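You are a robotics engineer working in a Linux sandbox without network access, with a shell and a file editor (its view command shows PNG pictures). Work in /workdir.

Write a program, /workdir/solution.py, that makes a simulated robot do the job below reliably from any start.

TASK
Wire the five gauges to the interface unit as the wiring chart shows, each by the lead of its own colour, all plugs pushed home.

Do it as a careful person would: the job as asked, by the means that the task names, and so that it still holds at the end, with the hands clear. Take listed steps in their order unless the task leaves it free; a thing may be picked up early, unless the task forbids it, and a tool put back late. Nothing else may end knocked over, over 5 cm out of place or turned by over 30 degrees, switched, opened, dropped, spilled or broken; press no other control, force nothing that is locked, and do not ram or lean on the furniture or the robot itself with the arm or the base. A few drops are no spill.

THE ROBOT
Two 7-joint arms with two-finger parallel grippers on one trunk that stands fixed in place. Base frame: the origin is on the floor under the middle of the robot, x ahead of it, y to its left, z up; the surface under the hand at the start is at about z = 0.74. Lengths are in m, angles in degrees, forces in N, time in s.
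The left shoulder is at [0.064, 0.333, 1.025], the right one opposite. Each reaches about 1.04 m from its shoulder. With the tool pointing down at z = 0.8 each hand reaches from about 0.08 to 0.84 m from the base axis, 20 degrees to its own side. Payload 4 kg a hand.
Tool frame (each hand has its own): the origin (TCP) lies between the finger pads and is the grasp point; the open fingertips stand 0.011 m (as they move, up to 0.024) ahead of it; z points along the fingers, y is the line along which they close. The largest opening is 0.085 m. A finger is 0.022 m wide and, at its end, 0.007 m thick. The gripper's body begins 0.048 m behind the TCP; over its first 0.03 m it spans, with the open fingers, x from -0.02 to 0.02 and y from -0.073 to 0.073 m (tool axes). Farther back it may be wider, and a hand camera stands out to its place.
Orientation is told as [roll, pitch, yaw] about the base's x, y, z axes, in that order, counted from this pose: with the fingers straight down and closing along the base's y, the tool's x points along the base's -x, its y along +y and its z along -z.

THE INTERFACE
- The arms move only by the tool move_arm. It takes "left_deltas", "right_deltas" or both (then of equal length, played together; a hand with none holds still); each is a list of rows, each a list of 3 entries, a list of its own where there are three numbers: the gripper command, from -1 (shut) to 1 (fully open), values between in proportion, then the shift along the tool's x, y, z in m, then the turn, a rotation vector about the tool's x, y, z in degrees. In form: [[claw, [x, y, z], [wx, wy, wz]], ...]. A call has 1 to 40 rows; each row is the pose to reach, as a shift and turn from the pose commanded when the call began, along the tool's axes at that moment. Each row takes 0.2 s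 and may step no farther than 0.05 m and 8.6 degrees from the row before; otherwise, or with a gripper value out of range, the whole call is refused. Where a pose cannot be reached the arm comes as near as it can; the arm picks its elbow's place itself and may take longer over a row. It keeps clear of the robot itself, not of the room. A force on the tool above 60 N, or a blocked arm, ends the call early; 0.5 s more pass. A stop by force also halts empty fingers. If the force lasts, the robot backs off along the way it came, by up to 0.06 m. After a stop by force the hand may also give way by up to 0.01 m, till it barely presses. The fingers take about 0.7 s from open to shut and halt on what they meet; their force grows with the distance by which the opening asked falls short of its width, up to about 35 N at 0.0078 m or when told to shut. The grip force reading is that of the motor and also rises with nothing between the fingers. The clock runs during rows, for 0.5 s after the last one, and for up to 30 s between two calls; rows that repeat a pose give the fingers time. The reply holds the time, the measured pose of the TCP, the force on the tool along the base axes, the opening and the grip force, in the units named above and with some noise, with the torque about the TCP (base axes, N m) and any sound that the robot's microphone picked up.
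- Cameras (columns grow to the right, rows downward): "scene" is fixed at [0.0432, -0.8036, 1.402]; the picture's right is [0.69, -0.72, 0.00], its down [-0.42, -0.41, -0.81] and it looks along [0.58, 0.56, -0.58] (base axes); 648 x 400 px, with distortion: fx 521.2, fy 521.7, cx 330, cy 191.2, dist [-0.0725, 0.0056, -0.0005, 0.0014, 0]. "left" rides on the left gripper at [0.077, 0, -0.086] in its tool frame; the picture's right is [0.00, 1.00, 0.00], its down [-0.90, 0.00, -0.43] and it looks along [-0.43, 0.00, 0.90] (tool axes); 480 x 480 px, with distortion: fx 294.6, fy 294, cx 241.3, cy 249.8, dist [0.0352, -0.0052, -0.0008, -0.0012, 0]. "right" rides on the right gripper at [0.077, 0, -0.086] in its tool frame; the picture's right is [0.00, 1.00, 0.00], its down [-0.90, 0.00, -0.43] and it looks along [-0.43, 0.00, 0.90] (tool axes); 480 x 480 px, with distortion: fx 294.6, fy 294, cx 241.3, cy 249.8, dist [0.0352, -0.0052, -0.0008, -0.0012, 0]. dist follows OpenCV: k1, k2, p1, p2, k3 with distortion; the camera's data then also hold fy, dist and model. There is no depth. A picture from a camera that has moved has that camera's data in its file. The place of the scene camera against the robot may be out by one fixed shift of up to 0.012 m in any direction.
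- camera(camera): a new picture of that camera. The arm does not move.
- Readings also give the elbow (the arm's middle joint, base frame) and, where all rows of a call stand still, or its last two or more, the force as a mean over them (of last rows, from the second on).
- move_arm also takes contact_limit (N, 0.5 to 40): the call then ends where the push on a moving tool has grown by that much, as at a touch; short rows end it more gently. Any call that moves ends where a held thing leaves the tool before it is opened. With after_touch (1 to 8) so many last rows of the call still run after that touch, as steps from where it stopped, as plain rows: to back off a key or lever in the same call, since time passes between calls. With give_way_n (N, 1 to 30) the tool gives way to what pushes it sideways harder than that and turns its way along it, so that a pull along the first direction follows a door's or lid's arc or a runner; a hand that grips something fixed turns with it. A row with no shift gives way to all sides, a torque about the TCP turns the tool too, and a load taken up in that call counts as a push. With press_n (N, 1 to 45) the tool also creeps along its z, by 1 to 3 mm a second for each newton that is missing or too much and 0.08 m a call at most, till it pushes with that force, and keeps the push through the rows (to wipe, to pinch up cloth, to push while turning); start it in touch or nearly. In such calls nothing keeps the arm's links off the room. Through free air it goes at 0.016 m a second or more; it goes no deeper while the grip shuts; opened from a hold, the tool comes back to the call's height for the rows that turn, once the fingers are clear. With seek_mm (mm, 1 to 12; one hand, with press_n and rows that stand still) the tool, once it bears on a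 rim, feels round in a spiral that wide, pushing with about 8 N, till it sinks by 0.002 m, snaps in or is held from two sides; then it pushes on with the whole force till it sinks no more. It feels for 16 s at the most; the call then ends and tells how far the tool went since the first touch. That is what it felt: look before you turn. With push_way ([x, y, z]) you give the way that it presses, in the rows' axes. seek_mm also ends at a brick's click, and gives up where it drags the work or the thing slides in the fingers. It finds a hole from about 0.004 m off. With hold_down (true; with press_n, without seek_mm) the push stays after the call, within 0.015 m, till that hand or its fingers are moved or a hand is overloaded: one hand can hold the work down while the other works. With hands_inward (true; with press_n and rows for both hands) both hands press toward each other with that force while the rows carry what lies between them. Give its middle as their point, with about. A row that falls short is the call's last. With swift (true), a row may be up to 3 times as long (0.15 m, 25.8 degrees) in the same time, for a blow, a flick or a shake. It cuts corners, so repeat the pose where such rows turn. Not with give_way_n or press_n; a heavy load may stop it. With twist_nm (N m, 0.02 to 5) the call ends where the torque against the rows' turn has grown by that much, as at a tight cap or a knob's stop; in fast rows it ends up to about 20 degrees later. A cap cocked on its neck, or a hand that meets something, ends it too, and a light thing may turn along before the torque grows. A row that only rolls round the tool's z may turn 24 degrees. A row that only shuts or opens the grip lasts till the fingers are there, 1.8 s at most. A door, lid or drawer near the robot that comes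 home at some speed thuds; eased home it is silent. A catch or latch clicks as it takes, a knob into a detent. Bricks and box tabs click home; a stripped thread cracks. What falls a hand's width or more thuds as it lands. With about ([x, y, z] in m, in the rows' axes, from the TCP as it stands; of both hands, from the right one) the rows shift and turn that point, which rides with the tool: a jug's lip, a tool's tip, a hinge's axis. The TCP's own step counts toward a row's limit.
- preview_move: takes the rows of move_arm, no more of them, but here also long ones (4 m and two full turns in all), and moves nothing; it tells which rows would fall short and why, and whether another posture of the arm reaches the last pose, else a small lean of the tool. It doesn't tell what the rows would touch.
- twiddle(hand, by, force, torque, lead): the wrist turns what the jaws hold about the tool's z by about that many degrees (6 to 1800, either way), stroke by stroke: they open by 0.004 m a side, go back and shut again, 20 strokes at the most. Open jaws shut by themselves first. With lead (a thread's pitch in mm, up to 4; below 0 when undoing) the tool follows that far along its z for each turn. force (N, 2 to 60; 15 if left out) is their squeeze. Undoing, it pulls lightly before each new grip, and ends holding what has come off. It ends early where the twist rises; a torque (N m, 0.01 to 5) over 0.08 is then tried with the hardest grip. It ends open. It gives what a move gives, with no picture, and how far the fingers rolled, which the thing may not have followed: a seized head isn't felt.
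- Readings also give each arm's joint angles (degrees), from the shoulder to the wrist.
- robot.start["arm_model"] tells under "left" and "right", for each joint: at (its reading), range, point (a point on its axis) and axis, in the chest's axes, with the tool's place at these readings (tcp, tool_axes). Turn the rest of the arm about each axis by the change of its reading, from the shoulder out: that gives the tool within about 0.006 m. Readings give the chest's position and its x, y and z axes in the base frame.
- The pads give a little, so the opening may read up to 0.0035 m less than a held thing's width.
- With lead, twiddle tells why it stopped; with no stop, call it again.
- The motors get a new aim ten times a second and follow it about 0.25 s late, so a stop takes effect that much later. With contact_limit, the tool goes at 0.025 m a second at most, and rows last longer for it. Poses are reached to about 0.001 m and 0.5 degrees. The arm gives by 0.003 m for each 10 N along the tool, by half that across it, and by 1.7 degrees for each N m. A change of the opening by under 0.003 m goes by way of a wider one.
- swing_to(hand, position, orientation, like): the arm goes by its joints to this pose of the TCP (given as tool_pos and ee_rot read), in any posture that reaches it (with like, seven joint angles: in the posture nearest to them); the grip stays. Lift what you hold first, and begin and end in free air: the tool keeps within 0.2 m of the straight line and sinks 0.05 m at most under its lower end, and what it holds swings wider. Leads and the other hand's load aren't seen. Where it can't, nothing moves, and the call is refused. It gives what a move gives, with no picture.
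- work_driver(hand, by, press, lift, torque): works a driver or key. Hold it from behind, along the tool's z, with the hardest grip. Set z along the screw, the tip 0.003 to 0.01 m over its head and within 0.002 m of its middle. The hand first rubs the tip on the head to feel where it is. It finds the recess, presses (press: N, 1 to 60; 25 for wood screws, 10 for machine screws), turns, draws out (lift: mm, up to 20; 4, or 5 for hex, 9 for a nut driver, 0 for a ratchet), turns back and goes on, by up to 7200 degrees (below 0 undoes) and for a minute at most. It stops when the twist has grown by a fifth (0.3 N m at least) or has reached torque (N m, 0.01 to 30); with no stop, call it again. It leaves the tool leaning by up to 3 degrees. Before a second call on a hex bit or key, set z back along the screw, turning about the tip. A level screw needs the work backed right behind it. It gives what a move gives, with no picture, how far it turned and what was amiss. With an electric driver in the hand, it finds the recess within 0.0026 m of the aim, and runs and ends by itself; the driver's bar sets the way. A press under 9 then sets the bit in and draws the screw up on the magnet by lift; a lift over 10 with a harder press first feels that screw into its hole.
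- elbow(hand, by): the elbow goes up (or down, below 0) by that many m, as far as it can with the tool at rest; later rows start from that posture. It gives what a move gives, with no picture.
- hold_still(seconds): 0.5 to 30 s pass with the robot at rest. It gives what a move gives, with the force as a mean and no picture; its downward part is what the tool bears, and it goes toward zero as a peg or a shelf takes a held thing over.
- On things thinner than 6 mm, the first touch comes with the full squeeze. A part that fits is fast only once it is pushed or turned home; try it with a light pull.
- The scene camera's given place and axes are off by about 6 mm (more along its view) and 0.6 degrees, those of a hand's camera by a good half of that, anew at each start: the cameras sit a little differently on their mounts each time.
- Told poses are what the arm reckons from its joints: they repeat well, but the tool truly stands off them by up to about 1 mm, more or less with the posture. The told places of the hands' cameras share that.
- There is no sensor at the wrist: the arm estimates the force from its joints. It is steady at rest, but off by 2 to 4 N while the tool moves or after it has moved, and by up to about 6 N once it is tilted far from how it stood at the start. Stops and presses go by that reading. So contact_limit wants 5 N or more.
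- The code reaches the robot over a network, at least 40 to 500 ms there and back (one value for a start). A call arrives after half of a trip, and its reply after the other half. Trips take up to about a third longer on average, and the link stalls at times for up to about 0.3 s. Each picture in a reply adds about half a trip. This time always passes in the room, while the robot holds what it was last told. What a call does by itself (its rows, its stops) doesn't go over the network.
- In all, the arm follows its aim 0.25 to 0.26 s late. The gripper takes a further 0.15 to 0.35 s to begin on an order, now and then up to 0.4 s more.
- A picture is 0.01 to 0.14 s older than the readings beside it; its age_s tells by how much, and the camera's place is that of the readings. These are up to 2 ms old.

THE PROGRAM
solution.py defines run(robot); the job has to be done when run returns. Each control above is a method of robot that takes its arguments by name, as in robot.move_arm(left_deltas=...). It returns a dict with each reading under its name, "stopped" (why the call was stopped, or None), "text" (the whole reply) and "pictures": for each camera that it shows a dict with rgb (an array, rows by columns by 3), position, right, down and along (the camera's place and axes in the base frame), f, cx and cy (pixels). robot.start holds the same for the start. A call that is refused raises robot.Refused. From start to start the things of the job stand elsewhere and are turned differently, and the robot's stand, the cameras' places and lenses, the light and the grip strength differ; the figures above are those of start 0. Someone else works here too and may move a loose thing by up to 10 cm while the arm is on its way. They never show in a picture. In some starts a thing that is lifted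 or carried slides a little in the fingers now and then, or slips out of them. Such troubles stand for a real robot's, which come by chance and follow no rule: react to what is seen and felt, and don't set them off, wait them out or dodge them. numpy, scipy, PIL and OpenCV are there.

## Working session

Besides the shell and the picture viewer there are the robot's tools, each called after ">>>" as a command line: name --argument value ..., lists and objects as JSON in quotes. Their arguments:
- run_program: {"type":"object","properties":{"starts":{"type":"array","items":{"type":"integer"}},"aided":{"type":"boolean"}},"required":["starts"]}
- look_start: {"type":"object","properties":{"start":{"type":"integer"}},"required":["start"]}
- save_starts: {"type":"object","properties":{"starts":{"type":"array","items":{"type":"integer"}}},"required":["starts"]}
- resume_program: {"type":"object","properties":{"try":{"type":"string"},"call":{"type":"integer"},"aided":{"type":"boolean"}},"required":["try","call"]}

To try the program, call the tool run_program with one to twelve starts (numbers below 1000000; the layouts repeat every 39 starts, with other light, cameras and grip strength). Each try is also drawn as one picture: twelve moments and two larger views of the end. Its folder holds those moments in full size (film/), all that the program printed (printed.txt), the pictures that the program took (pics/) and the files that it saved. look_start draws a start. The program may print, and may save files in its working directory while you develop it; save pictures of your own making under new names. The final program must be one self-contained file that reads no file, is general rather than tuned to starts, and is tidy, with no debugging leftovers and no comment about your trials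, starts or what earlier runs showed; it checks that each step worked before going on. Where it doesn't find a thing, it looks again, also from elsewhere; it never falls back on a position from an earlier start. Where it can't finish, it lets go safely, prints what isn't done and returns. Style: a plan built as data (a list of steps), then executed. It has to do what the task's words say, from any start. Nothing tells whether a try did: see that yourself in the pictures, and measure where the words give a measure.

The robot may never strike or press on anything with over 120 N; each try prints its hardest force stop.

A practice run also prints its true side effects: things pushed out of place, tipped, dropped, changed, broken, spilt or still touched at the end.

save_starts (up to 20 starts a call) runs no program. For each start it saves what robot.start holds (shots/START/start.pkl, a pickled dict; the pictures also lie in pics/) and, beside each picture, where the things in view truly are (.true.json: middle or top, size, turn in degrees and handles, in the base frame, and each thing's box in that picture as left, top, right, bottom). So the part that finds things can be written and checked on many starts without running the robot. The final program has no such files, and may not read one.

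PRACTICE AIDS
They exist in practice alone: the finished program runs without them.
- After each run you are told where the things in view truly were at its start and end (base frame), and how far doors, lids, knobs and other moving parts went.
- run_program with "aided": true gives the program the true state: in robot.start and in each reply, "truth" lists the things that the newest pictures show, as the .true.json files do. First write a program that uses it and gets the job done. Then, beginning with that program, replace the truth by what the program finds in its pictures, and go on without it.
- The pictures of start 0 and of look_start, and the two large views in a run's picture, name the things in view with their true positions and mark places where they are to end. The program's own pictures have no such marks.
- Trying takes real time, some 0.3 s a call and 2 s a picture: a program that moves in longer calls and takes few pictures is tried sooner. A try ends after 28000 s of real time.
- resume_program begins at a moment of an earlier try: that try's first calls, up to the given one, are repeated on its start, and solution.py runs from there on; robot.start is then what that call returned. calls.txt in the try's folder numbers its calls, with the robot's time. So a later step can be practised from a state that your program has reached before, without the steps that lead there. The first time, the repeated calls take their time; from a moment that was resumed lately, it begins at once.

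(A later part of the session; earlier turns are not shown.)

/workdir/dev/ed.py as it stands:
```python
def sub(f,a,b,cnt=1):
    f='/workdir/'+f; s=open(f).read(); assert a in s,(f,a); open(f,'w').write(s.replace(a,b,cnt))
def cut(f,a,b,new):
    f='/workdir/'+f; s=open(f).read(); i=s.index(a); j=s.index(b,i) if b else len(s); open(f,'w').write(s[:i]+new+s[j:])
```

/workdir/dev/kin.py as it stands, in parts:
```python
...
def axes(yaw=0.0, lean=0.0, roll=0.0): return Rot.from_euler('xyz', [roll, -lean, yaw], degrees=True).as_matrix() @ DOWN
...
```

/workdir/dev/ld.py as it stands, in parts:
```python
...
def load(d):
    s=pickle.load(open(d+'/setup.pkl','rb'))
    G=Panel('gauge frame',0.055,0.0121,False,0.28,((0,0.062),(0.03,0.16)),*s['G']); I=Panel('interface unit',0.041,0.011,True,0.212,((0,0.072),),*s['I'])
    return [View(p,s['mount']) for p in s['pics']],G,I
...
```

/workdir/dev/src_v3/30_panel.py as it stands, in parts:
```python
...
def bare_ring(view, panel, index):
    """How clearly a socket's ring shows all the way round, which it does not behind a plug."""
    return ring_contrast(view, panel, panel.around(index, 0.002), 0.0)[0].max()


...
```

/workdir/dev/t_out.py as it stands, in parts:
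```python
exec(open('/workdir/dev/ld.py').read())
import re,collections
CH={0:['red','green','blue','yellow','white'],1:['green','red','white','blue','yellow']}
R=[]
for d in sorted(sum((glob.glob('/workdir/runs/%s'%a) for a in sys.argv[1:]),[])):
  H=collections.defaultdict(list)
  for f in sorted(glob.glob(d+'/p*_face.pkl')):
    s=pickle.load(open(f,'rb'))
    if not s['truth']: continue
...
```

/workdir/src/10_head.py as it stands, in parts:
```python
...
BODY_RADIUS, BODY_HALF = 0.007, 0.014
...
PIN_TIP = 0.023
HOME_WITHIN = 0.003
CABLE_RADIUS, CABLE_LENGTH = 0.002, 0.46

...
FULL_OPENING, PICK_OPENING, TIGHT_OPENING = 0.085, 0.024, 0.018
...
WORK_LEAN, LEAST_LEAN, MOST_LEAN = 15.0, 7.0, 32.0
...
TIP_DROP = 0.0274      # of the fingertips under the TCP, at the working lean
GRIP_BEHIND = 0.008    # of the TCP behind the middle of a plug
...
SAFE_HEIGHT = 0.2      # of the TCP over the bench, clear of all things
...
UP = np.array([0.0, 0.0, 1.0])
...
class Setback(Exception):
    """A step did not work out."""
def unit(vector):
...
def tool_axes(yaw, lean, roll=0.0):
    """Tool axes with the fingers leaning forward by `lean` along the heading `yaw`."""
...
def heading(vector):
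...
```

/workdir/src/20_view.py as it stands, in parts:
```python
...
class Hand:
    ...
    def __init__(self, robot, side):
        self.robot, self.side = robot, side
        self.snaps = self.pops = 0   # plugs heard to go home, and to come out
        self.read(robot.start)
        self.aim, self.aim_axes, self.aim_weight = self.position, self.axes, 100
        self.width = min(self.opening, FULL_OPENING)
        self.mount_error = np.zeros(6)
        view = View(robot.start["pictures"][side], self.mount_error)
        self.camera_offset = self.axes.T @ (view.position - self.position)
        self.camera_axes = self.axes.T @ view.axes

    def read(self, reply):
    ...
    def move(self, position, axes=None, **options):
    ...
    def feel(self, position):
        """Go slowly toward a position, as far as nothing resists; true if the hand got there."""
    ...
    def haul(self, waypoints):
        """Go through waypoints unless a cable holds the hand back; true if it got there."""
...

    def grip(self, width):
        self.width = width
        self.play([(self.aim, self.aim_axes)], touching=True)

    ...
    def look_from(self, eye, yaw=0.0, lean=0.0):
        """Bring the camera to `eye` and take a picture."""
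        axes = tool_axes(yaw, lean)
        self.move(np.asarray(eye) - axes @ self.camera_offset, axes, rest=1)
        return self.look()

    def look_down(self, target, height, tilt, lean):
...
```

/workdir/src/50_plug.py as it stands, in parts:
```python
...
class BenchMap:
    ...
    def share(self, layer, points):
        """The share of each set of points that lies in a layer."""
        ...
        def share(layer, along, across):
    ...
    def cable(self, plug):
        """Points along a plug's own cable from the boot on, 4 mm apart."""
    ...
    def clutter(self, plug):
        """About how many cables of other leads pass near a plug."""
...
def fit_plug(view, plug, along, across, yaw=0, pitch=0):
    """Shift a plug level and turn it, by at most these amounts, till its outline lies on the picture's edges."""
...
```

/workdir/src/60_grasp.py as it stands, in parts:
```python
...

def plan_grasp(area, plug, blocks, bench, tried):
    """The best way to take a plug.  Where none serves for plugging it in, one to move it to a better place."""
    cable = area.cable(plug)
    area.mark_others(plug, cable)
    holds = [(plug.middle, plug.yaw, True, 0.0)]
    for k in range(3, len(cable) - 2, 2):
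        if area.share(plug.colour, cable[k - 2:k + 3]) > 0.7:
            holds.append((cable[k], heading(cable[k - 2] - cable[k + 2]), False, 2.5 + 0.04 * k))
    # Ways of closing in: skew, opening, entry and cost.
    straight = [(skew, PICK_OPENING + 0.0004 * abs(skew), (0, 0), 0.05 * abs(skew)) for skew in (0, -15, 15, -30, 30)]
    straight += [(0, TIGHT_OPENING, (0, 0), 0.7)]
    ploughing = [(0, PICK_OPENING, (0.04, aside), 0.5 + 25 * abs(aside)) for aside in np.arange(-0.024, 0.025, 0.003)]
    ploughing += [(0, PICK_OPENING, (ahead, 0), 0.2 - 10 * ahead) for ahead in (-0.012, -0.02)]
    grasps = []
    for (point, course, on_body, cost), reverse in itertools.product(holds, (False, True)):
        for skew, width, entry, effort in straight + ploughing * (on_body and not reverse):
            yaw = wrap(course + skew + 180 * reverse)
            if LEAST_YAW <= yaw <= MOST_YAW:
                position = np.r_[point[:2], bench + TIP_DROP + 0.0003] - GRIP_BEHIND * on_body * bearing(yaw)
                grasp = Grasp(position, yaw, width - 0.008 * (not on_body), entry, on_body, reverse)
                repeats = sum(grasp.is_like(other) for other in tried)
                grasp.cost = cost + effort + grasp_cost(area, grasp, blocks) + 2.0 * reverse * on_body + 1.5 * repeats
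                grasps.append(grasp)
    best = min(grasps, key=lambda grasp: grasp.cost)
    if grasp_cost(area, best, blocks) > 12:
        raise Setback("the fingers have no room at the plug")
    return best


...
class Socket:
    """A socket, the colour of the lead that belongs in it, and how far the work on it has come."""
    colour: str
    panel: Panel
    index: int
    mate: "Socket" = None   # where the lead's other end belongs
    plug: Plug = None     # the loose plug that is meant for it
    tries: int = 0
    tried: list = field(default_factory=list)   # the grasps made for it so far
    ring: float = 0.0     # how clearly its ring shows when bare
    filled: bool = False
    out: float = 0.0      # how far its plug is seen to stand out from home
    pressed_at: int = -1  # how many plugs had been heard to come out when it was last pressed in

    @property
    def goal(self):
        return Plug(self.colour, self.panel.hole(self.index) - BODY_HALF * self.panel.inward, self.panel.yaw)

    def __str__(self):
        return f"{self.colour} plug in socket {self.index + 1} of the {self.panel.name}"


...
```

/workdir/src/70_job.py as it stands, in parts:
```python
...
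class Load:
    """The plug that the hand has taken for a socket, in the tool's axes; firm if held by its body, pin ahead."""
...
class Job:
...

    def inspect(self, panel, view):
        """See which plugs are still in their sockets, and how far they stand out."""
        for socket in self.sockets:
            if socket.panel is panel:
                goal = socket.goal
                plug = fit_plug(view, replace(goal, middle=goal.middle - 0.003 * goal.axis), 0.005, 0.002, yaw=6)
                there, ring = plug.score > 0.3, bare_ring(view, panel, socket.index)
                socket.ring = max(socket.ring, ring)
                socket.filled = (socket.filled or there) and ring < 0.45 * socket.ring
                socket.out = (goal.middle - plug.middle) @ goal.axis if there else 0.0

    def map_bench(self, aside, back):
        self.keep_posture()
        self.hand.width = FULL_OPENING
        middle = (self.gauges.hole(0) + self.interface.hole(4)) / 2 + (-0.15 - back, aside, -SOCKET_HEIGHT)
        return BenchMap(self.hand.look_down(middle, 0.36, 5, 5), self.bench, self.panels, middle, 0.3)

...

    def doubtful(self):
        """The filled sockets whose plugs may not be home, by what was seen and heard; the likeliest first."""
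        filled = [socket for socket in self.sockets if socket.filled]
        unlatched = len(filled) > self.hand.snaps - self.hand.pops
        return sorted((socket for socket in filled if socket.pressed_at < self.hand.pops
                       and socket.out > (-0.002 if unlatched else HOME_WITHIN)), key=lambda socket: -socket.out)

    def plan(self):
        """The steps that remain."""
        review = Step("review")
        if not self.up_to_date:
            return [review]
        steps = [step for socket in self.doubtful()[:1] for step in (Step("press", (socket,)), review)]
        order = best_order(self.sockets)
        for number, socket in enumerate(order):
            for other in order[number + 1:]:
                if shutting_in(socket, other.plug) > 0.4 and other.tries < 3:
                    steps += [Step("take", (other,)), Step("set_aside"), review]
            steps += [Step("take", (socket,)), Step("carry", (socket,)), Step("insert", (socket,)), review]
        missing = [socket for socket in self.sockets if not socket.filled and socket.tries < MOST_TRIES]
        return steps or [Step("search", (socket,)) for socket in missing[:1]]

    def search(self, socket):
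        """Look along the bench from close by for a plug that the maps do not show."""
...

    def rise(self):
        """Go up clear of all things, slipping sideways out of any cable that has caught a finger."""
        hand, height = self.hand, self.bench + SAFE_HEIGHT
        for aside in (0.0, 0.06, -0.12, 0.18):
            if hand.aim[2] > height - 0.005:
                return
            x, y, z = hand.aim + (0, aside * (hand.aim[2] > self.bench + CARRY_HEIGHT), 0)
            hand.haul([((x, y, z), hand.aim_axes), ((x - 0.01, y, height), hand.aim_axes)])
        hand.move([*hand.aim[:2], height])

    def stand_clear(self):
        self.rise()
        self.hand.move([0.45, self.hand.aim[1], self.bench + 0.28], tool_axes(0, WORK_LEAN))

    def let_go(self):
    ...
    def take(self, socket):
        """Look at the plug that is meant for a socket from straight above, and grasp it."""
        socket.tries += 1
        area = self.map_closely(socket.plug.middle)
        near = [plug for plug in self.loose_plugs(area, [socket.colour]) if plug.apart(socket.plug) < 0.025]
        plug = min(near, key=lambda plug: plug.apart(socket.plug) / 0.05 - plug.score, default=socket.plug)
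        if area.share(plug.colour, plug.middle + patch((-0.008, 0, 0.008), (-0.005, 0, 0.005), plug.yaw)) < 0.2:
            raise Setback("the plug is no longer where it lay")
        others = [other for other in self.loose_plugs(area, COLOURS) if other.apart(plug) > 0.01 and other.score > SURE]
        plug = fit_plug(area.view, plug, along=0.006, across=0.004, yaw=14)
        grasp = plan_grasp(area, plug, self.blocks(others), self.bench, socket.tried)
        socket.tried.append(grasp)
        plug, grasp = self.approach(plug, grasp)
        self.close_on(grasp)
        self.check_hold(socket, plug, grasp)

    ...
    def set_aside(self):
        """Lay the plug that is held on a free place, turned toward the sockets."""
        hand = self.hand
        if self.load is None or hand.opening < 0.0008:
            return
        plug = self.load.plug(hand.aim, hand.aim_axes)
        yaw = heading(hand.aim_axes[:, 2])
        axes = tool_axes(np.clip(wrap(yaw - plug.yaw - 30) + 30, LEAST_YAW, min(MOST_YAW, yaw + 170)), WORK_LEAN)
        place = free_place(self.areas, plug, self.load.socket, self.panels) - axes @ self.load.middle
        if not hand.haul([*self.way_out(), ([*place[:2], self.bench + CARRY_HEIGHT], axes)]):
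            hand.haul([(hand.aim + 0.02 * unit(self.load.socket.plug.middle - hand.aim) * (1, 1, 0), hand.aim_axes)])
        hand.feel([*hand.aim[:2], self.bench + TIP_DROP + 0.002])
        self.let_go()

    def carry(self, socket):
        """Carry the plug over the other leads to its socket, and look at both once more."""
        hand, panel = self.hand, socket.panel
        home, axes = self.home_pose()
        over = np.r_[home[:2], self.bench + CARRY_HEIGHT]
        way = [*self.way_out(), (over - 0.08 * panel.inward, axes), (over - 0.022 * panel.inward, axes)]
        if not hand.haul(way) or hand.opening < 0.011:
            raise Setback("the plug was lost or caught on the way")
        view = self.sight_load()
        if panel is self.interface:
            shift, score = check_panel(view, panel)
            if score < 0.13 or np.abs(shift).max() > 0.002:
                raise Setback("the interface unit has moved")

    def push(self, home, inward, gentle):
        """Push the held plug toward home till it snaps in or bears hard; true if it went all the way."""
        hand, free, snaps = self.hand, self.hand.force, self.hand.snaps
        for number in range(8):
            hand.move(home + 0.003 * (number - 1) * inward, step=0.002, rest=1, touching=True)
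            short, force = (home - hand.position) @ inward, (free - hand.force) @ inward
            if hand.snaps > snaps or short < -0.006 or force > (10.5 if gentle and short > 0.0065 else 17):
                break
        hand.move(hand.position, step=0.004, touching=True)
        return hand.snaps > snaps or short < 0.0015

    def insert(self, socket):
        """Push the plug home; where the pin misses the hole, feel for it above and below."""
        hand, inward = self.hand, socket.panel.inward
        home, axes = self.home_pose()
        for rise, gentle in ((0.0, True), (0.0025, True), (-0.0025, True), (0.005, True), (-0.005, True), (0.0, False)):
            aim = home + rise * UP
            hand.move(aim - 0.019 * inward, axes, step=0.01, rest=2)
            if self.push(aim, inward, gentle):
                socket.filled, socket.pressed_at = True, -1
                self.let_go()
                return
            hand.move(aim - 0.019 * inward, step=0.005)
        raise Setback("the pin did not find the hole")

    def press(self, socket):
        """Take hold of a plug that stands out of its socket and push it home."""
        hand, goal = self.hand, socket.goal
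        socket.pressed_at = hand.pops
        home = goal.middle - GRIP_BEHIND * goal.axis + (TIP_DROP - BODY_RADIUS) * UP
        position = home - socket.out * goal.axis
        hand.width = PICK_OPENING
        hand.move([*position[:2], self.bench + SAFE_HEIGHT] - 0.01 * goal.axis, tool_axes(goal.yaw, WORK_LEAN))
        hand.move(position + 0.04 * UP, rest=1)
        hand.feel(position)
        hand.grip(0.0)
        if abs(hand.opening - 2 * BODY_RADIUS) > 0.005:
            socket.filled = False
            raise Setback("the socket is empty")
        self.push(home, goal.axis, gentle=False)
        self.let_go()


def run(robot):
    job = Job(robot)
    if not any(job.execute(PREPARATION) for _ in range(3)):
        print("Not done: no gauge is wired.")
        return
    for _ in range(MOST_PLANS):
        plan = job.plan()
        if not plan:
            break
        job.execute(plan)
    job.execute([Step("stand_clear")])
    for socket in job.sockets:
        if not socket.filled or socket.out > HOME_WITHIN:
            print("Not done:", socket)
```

```bash
cd /workdir; for r in 021_start19 021_start23 020_start17; do grep -B7 '!! carry the plug has to be laid' runs/$r/log.txt | cut -c1-150 | sed 's/ J .*//'; echo =====; done; sed -n 95,135p src/50_plug.py; cat dev/ed.py
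```

```text
#158 close_on t=349.6 [0.5746, -0.4369, 0.7692] [-0.1, -15.1, -11.4] F [0.2, -0.5, 5.3] o 0.024  
#159 close_on t=350.6 [0.5743, -0.4372, 0.7702] [0.0, -15.0, -11.4] F [0.7, -0.9, 0.3] o 0.024  
#160 close_on t=351.9 [0.5744, -0.4373, 0.7705] [0.0, -15.1, -11.4] F [0.3, -0.7, -0.1] o 0.014  
#161 PIC 50 sight_load 
      TRUE white plug [0.581, -0.438, 0.747] -13.0 90 in hand [-0.3  0.6 24.4]
  > fit_plug white[ 0.5786 -0.4377  0.7484] y-11.5 p-2.4 s0.40
  > sight_load (array([ 1.6,  0.1, 22.4]), 17.4)
  !! carry the plug has to be laid down and taken anew
--
#339 close_on t=760.4 [0.5155, -0.2076, 0.8173] [0.1, -15.0, 5.3] F [-0.6, -0.7, -0.2] o 0.0244  
#340 close_on t=764.7 [0.5152, -0.2075, 0.7669] [0.1, -15.0, 4.9] F [0.1, -0.2, 0.6] o 0.0244  
#341 close_on t=766.1 [0.5154, -0.2076, 0.7673] [0.1, -15.0, 4.8] F [-0.2, 0.1, 0.9] o 0.014  
#342 PIC 105 sight_load 
      TRUE yellow plug [0.51, -0.208, 0.753] 17.0 60 in hand [ 8.9  0.  12.4]
  > fit_plug yellow[ 0.5177 -0.2075  0.7459] y4.9 p-28.6 s0.42
  > sight_load (array([ 3.2, -0.2, 21.2]), 43.6)
  !! carry the plug has to be laid down and taken anew
=====
#105 close_on t=204.9 [0.6196, -0.4655, 0.7697] [-0.1, -15.0, 11.1] F [1.1, -3.3, 4.8] o 0.0242  
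#106 close_on t=205.9 [0.6195, -0.466, 0.7714] [0.0, -14.9, 11.0] F [0.8, -2.2, -0.2] o 0.0242  
#107 close_on t=207.2 [0.6198, -0.4661, 0.7718] [0.0, -14.9, 11.0] F [1.3, -2.6, 0.6] o 0.014  
#108 PIC 34 sight_load 
      TRUE green plug [0.626, -0.465, 0.748] 10.0 92 in hand [ 0.  -0.1 24.6]
  > fit_plug green[ 0.6238 -0.4657  0.7492] y10.9 p-0.5 s0.35
  > sight_load (array([ 1.8, -0.2, 22.8]), 15.5)
  !! carry the plug has to be laid down and taken anew
=====
#186 close_on t=384.1 [0.5505, -0.3239, 0.7669] [-0.1, -15.1, 120.1] F [1.6, -0.6, 1.1] o 0.0239  
#187 close_on t=385.5 [0.5503, -0.3241, 0.7664] [0.0, -15.1, 120.1] F [0.3, -0.4, 1.5] o 0.014  
#188 PIC 58 sight_load 
      TRUE green plug [0.546, -0.316, 0.751] 117.0 101 in hand [-4.8 -0.3 17.3]
  > fit_plug green[ 0.5424 -0.3094  0.7454] y120.0 p15.5 s0.29
  > sight_load (array([-9.7, -0. , 24.4]), -0.3)
#189 close_on t=386.6 [0.5549, -0.3325, 0.7736] [-0.1, -15.2, 120.1] F [-0.3, 1.4, 0.0] o 0.014  
  !! carry the plug has to be laid down and taken anew
=====
    def cable(self, plug):
        """Points along a plug's own cable from the boot on, 4 mm apart."""
        points, yaw = [plug.middle + BOOT_END * plug.axis], plug.yaw + 180
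        turns = np.arange(-24, 25, 4)
        for _ in range(40):
            near, far = (self.share(plug.colour, points[-1] + patch(along, (-0.0015, 0, 0.0015), yaw + turns))
                         for along in np.linspace(0.002, 0.028, 14).reshape(2, 7))
            yaw += turns[(near + 0.2 * far - 0.004 * np.abs(turns)).argmax()]
            points.append(points[-1] + 0.004 * bearing(yaw))
        return np.array(points)

    def stroke(self, points, radius):
        """The cells within a radius of a line through points."""
        cells = np.rint((np.array(points) - self.origin)[:, 1::-1] / 0.001).astype(np.int32)
        return cv2.polylines(np.zeros(self.seen.shape, np.uint8), [cells], False, 1, round(2000 * radius)) > 0

    def clutter(self, plug):
        """About how many cables of other leads pass near a plug."""
        near = plug.middle + patch(np.arange(-0.03, 0.04, 0.002), np.arange(-0.03, 0.031, 0.002), plug.yaw)
        return 14 * (self.share("lead", near) - self.share(plug.colour, near))

    def mark_others(self, plug, cable):
        """Make the layer "others" of all leads but this plug and the beginning of its cable."""
        body = self.stroke([plug.middle - 0.011 * plug.axis, plug.middle + 0.012 * plug.axis], BODY_RADIUS + 0.002)
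        pin = self.stroke([plug.middle, plug.middle + PIN_TIP * plug.axis], 0.004)
        own = (body | self.stroke(cable, CABLE_RADIUS + 0.0015)) & self.layers[plug.colour] | pin & self.layers["white"]
        others = ndimage.binary_opening(self.layers["lead"] & ~own, np.ones((2, 2)))
        alike = ndimage.binary_opening(others & self.layers[plug.colour], np.ones((3, 3)))
        self.layers["others"] = others | own & ndimage.binary_dilation(alike, iterations=9)


def outline(view, middles, axes):
    """Pixels on the edges of plugs seen from behind, their outward normals, and which edges are the boot's."""
    middles, axes = middles[:, None], axes[:, None]
    eye = view.position - middles
    near = unit(eye - axes * (eye * axes).sum(-1, keepdims=True))
    side = np.cross(axes, near)
    edges = [  # from and to, as (along, radius, angle from the side that faces the camera)
        (False, (-0.012, BODY_RADIUS, 87), (0.012, BODY_RADIUS, 87), 10),
        (False, (0.012, BODY_RADIUS, -87), (-0.012, BODY_RADIUS, -87), 10),
        (False, (BODY_HALF, BODY_RADIUS, 65), (BODY_HALF, BODY_RADIUS, -65), 12),
def sub(f,a,b,cnt=1):
    f='/workdir/'+f; s=open(f).read(); assert a in s,(f,a); open(f,'w').write(s.replace(a,b,cnt))
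def cut(f,a,b,new):
    f='/workdir/'+f; s=open(f).read(); i=s.index(a); j=s.index(b,i) if b else len(s); open(f,'w').write(s[:i]+new+s[j:])
```

```bash
cd /workdir && rm -rf dev/src_v4 && cp -r src dev/src_v4
python3 - <<'E'
exec(open('dev/ed.py').read())
J='src/70_job.py'; G='src/60_grasp.py'
sub('src/10_head.py','HOME_WITHIN = 0.003\n','HOME_WITHIN, HELD_WITHIN = 0.0012, 0.0045   # how far a plug may stand out of its socket\n')
sub(G,'''    tried: list = field(default_factory=list)   # the grasps made for it so far
''','''    tried: list = field(default_factory=list)   # the grasps made for it so far
    snagged: bool = False # whether a cable held its plug back when last carried
''')
sub(G,"    pressed_at: int = -1  # how many plugs had been heard to come out when it was last pressed in\n","    presses: int = 0\n")
sub(G,'def plan_grasp(area, plug, blocks, bench, tried):','def plan_grasp(area, plug, blocks, bench, socket):')
sub(G,'''    holds = [(plug.middle, plug.yaw, True, 0.0)]
''','''    holds = [(plug.middle, plug.yaw, True, 4 * socket.snagged * min(area.clutter(plug), 1))]
''')
sub(G,'''            holds.append((cable[k], heading(cable[k - 2] - cable[k + 2]), False, 2.5 + 0.04 * k))
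''','''            crossed = area.share("others", cable[k:k + 10]) > 0
            holds.append((cable[k], heading(cable[k - 2] - cable[k + 2]), False, 2.5 + 0.04 * k + 0.6 * crossed))
''')
sub(G,'for other in tried)','for other in socket.tried)')
sub(J,'self.bench, socket.tried)\n        socket.tried.append(grasp)\n','self.bench, socket)\n        socket.tried.append(grasp)\n        socket.snagged = False\n')
sub('src/20_view.py','''    def grip(self, width):''','''    def ease(self):
        """Go a little the way that a cable pulls, which slackens it."""
        self.haul([(self.aim + 0.025 * unit(self.force * (1, 1, 0)), self.aim_axes)])

    def grip(self, width):''')
cut(J,'    def inspect(','    def map_bench','''    def inspect(self, panel, view):
        """See which plugs are still in their sockets, and how far each stands out beyond the others."""
        outs = {}
        for socket in self.sockets:
            if socket.panel is panel:
                goal = socket.goal
                plug = fit_plug(view, replace(goal, middle=goal.middle - 0.003 * goal.axis), 0.005, 0.002, yaw=6)
                there, ring = plug.score > 0.3, bare_ring(view, panel, socket.index)
                socket.ring, socket.out = max(socket.ring, ring), 0.0
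                socket.filled = (socket.filled or there) and ring < 0.45 * socket.ring
                if there and socket.filled:
                    outs[socket] = (goal.middle - plug.middle) @ goal.axis
        for socket, out in outs.items():
            socket.out = out - (np.median(list(outs.values())) if len(outs) > 2 else HOME_WITHIN)

''')
cut(J,'    def doubtful(','    def plan(','''    def doubtful(self):
        """The filled sockets whose plugs may not be home, by what was seen and heard; the likeliest first."""
        filled = sorted((socket for socket in self.sockets if socket.filled), key=lambda socket: -socket.out)
        unlatched = len(filled) > self.hand.snaps - self.hand.pops
        return [socket for socket in filled
                if socket.out > HOME_WITHIN + 0.0005 * socket.presses or unlatched and not socket.presses]

''')
cut(J,'    def rise(','    def stand_clear','''    def rise(self):
        """Go up clear of all things, giving way to any cable that has caught a finger."""
        hand, height = self.hand, self.bench + SAFE_HEIGHT
        for number in range(8):
            if hand.aim[2] > height - 0.005 or hand.haul([((hand.aim[0] - 0.01, hand.aim[1], height), hand.aim_axes)]):
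                return
            hand.ease()
            if number:
                hand.grip((0.012, 0.05)[number % 2])
        raise Setback("a cable holds the hand")

''')
sub(J,'''            hand.haul([(hand.aim + 0.02 * unit(self.load.socket.plug.middle - hand.aim) * (1, 1, 0), hand.aim_axes)])
''','''            hand.ease()
''')
sub(J,'''        if not hand.haul(way) or hand.opening < 0.011:
            raise Setback("the plug was lost or caught on the way")
''','''        arrived = hand.haul(way)
        if hand.opening < 0.011:
            raise Setback("the plug was lost on the way")
        if not arrived:
            socket.snagged = True
            hand.ease()
            raise Setback("a cable held the plug back")
''')
cut(J,'    def push(','    def insert(','''    def push(self, home, inward, gentle):
        """Push the held plug a step beyond its snap, or till it bears hard; true if it went all the way."""
        hand, free, snaps = self.hand, self.hand.force, self.hand.snaps
        for number in range(8):
            snapped = hand.snaps > snaps
            hand.move(home + 0.003 * (number - 1) * inward, step=0.002, rest=1, touching=True)
            short, force = (home - hand.position) @ inward, (free - hand.force) @ inward
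            if snapped or short < -0.006 or force > (10.5 if gentle and short > 0.0065 else 15):
                break
        hand.move(hand.position, step=0.004, touching=True)
        return hand.snaps > snaps or short < 0.0015

''')
sub(J,'socket.filled, socket.pressed_at = True, -1','socket.filled, socket.presses = True, 0')
cut(J,'    def press(','\n\ndef run(','''    def press(self, socket):
        """Take hold of a plug that stands out of its socket and push it home; one that hangs loose is taken out."""
        hand, goal = self.hand, socket.goal
        socket.presses += 1
        home = goal.middle - GRIP_BEHIND * goal.axis + (TIP_DROP - BODY_RADIUS - 0.003) * UP
        position = home - socket.out * goal.axis
        hand.width = PICK_OPENING
        hand.move([*position[:2], self.bench + SAFE_HEIGHT] - 0.01 * goal.axis, tool_axes(goal.yaw, WORK_LEAN))
        hand.move(position + 0.04 * UP, rest=1)
        hand.feel(position)
        hand.grip(0.0)
        if abs(hand.opening - 2 * BODY_RADIUS) > 0.005:
            socket.filled = False
            raise Setback("the socket is empty")
        if socket.out > HELD_WITHIN:
            socket.filled, socket.plug = False, goal
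            self.load = Load(socket, hand.axes.T @ (goal.middle - home), hand.axes.T @ goal.axis, firm=False)
            hand.move(position - 0.015 * goal.axis, step=0.003, touching=True)
            raise Setback("the plug hung loose and has to be put in anew")
        self.push(home, goal.axis, gentle=False)
        self.let_go()
''')
sub(J,'socket.out > HOME_WITHIN:\n            print','socket.out > 2 * HOME_WITHIN:\n            print')
E
cat dev/pushes.py; python3 dev/pushes.py '021*' | head -40; grep -h "rise t\|face t" runs/021_start*/log.txt | python3 -c "
import sys,re,numpy as np
F=np.array([eval(re.search(r'F (\[.*?\])',l)[1]) for l in sys.stdin]); print(np.percentile(F,[1,10,50,90,99],axis=0))"
```

```text
import re,sys,glob,numpy as np
R=[]
for pat in sys.argv[1:]:
  for f in sorted(glob.glob('/workdir/runs/%s*/log.txt'%pat)):
    cur=None;tr=None;held=None
    for l in open(f):
        if 'TRUE' in l and re.search(r'2\d\.\d? *\]$',l.strip()): tr=l
        if '> sight_held (' in l: held=l
        m=re.match(r'#(\d+) (insert|push) t=\S+ (\[.*?\]) (\[.*?\]) F (\[.*?\]) o \S+(.*) J',l)
        if not m: continue
        p,r,F=[np.array(eval(m[k])) for k in (3,4,5)]
        if m[2]=='insert': cur=dict(f=f.split('/')[-2],n=m[1],p=p,F=F,s=[],tr=tr,held=held); R.append(cur)
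        elif cur and not any(x[2] for x in cur['s']): cur['s'].append((round(19-1e3*(p-cur['p'])[0],1),round((cur['F']-F)[0],1),'snap' in m[6]))
R=[r for r in R if r['s']]
a=np.array([r['s'][0][:2] for r in R]); print(len(R),'first short',np.percentile(a[:,0],[0,5,50,95,100]),'F',np.percentile(a[:,1],[0,5,50,95,100]))
S=[r for r in R if r['s'][-1][2]]
a=np.array([r['s'][-1][:2] for r in S]); print(len(S),'snap short',np.percentile(a[:,0],[0,5,50,95,100]),'F',np.percentile(a[:,1],[0,5,50,95,100]))
print('max F before snap',np.percentile([max(x[1] for x in r['s'][:-1]) for r in S if len(r['s'])>1],[5,50,90,100]))
for r in R:
    if r['s'][0][1]>9 or not r['s'][-1][2] or len(r['s'])>5:
        if 'start25' in r['f'] and '012' in r['f']: continue
        print(r['f'],r['n'],' '.join('%s/%s%s'%(x[0],x[1],'S'*x[2]) for x in r['s']))
60 first short [3.8   4.595 5.2   5.805 6.   ] F [2.7   4.175 5.7   7.21  7.7  ]
60 snap short [-4.2   -2.015 -1.3    0.805  1.   ] F [ 7.5    8.495 10.3   12.51  14.7  ]
max F before snap [ 8.8  11.1  13.31 14.1 ]
[[-2.192 -3.192 -2.796]
 [-1.1   -2.08  -1.7  ]
 [ 0.2   -0.3   -0.3  ]
 [ 1.5    1.     0.9  ]
 [ 2.744  2.448  1.5  ]]
```

```bash
cd /workdir && python3 - <<'E'
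exec(open('dev/ed.py').read())
J='src/70_job.py'; V='src/20_view.py'
sub(J,'short > 0.0065 else 15)','short > 0.0065 else 17)')
sub(V,'''        self.width = min(self.opening, FULL_OPENING)
''','''        self.width = min(self.opening, FULL_OPENING)
        self.idle_force = self.force   # the usual reading in free air
''')
sub(V,'unit(self.force * (1, 1, 0))','unit((self.force - self.idle_force) * (1, 1, 0))')
sub(V,'''axes @ self.camera_offset, axes, rest=1)
''','''axes @ self.camera_offset, axes, rest=1)
        self.idle_force = 0.85 * self.idle_force + 0.15 * self.force
''')
E
./mk.sh
```

```text
1515 solution.py
```

>>> run_program --starts '[16]' --aided true

```text
start 16: the program ran to its end; ended at 817 s after 352 calls; force stops 0; side effects: none; picture: runs/024_start16/film.png
truly, at the start (base frame, m): yellow lead middle [0.446, -0.049, 0.743]; yellow plug middle [0.587, -0.062, 0.747], turned -106.0 degrees; yellow plug middle [0.572, -0.112, 0.747], turned -106.0 degrees; red lead middle [0.379, -0.167, 0.743]; red plug middle [0.529, -0.181, 0.747], turned -101.0 degrees; red plug middle [0.495, -0.22, 0.747], turned -95.0 degrees; white lead middle [0.408, -0.252, 0.743]; white plug middle [0.538, -0.272, 0.747], turned -114.0 degrees; white plug middle [0.538, -0.326, 0.747], turned -109.0 degrees; green lead middle [0.437, -0.374, 0.743]; green plug middle [0.578, -0.369, 0.747], turned -98.0 degrees; green plug middle [0.57, -0.42, 0.747], turned -100.0 degrees; blue lead middle [0.485, -0.428, 0.743]; blue plug middle [0.612, -0.488, 0.747], turned -127.0 degrees; blue plug middle [0.583, -0.53, 0.747], turned -126.0 degrees; interface unit middle [0.698, -0.455, 0.776], turned -89.0 degrees
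truly, at the end (base frame, m): yellow lead middle [0.556, -0.368, 0.761]; yellow plug middle [0.65, -0.227, 0.774], turned -90.0 degrees; yellow plug middle [0.644, -0.538, 0.774], turned -89.0 degrees; red lead middle [0.544, -0.236, 0.754]; red plug middle [0.65, -0.062, 0.774], turned -89.0 degrees; red plug middle [0.642, -0.415, 0.774], turned -89.0 degrees; white lead middle [0.514, -0.367, 0.754]; white plug middle [0.65, -0.282, 0.774], turned -90.0 degrees; white plug middle [0.643, -0.456, 0.774], turned -89.0 degrees; green lead middle [0.568, -0.278, 0.765]; green plug middle [0.65, -0.117, 0.774], turned -89.0 degrees; green plug middle [0.641, -0.375, 0.774], turned -87.0 degrees; blue lead middle [0.566, -0.335, 0.763]; blue plug middle [0.65, -0.172, 0.774], turned -89.0 degrees; blue plug middle [0.644, -0.497, 0.774], turned -89.0 degrees; gauge frame middle [0.706, -0.172, 0.819], turned -90.0 degrees
t 817.0 pics 99 filled 10 snaps 10 pops 0 setbacks 1
```

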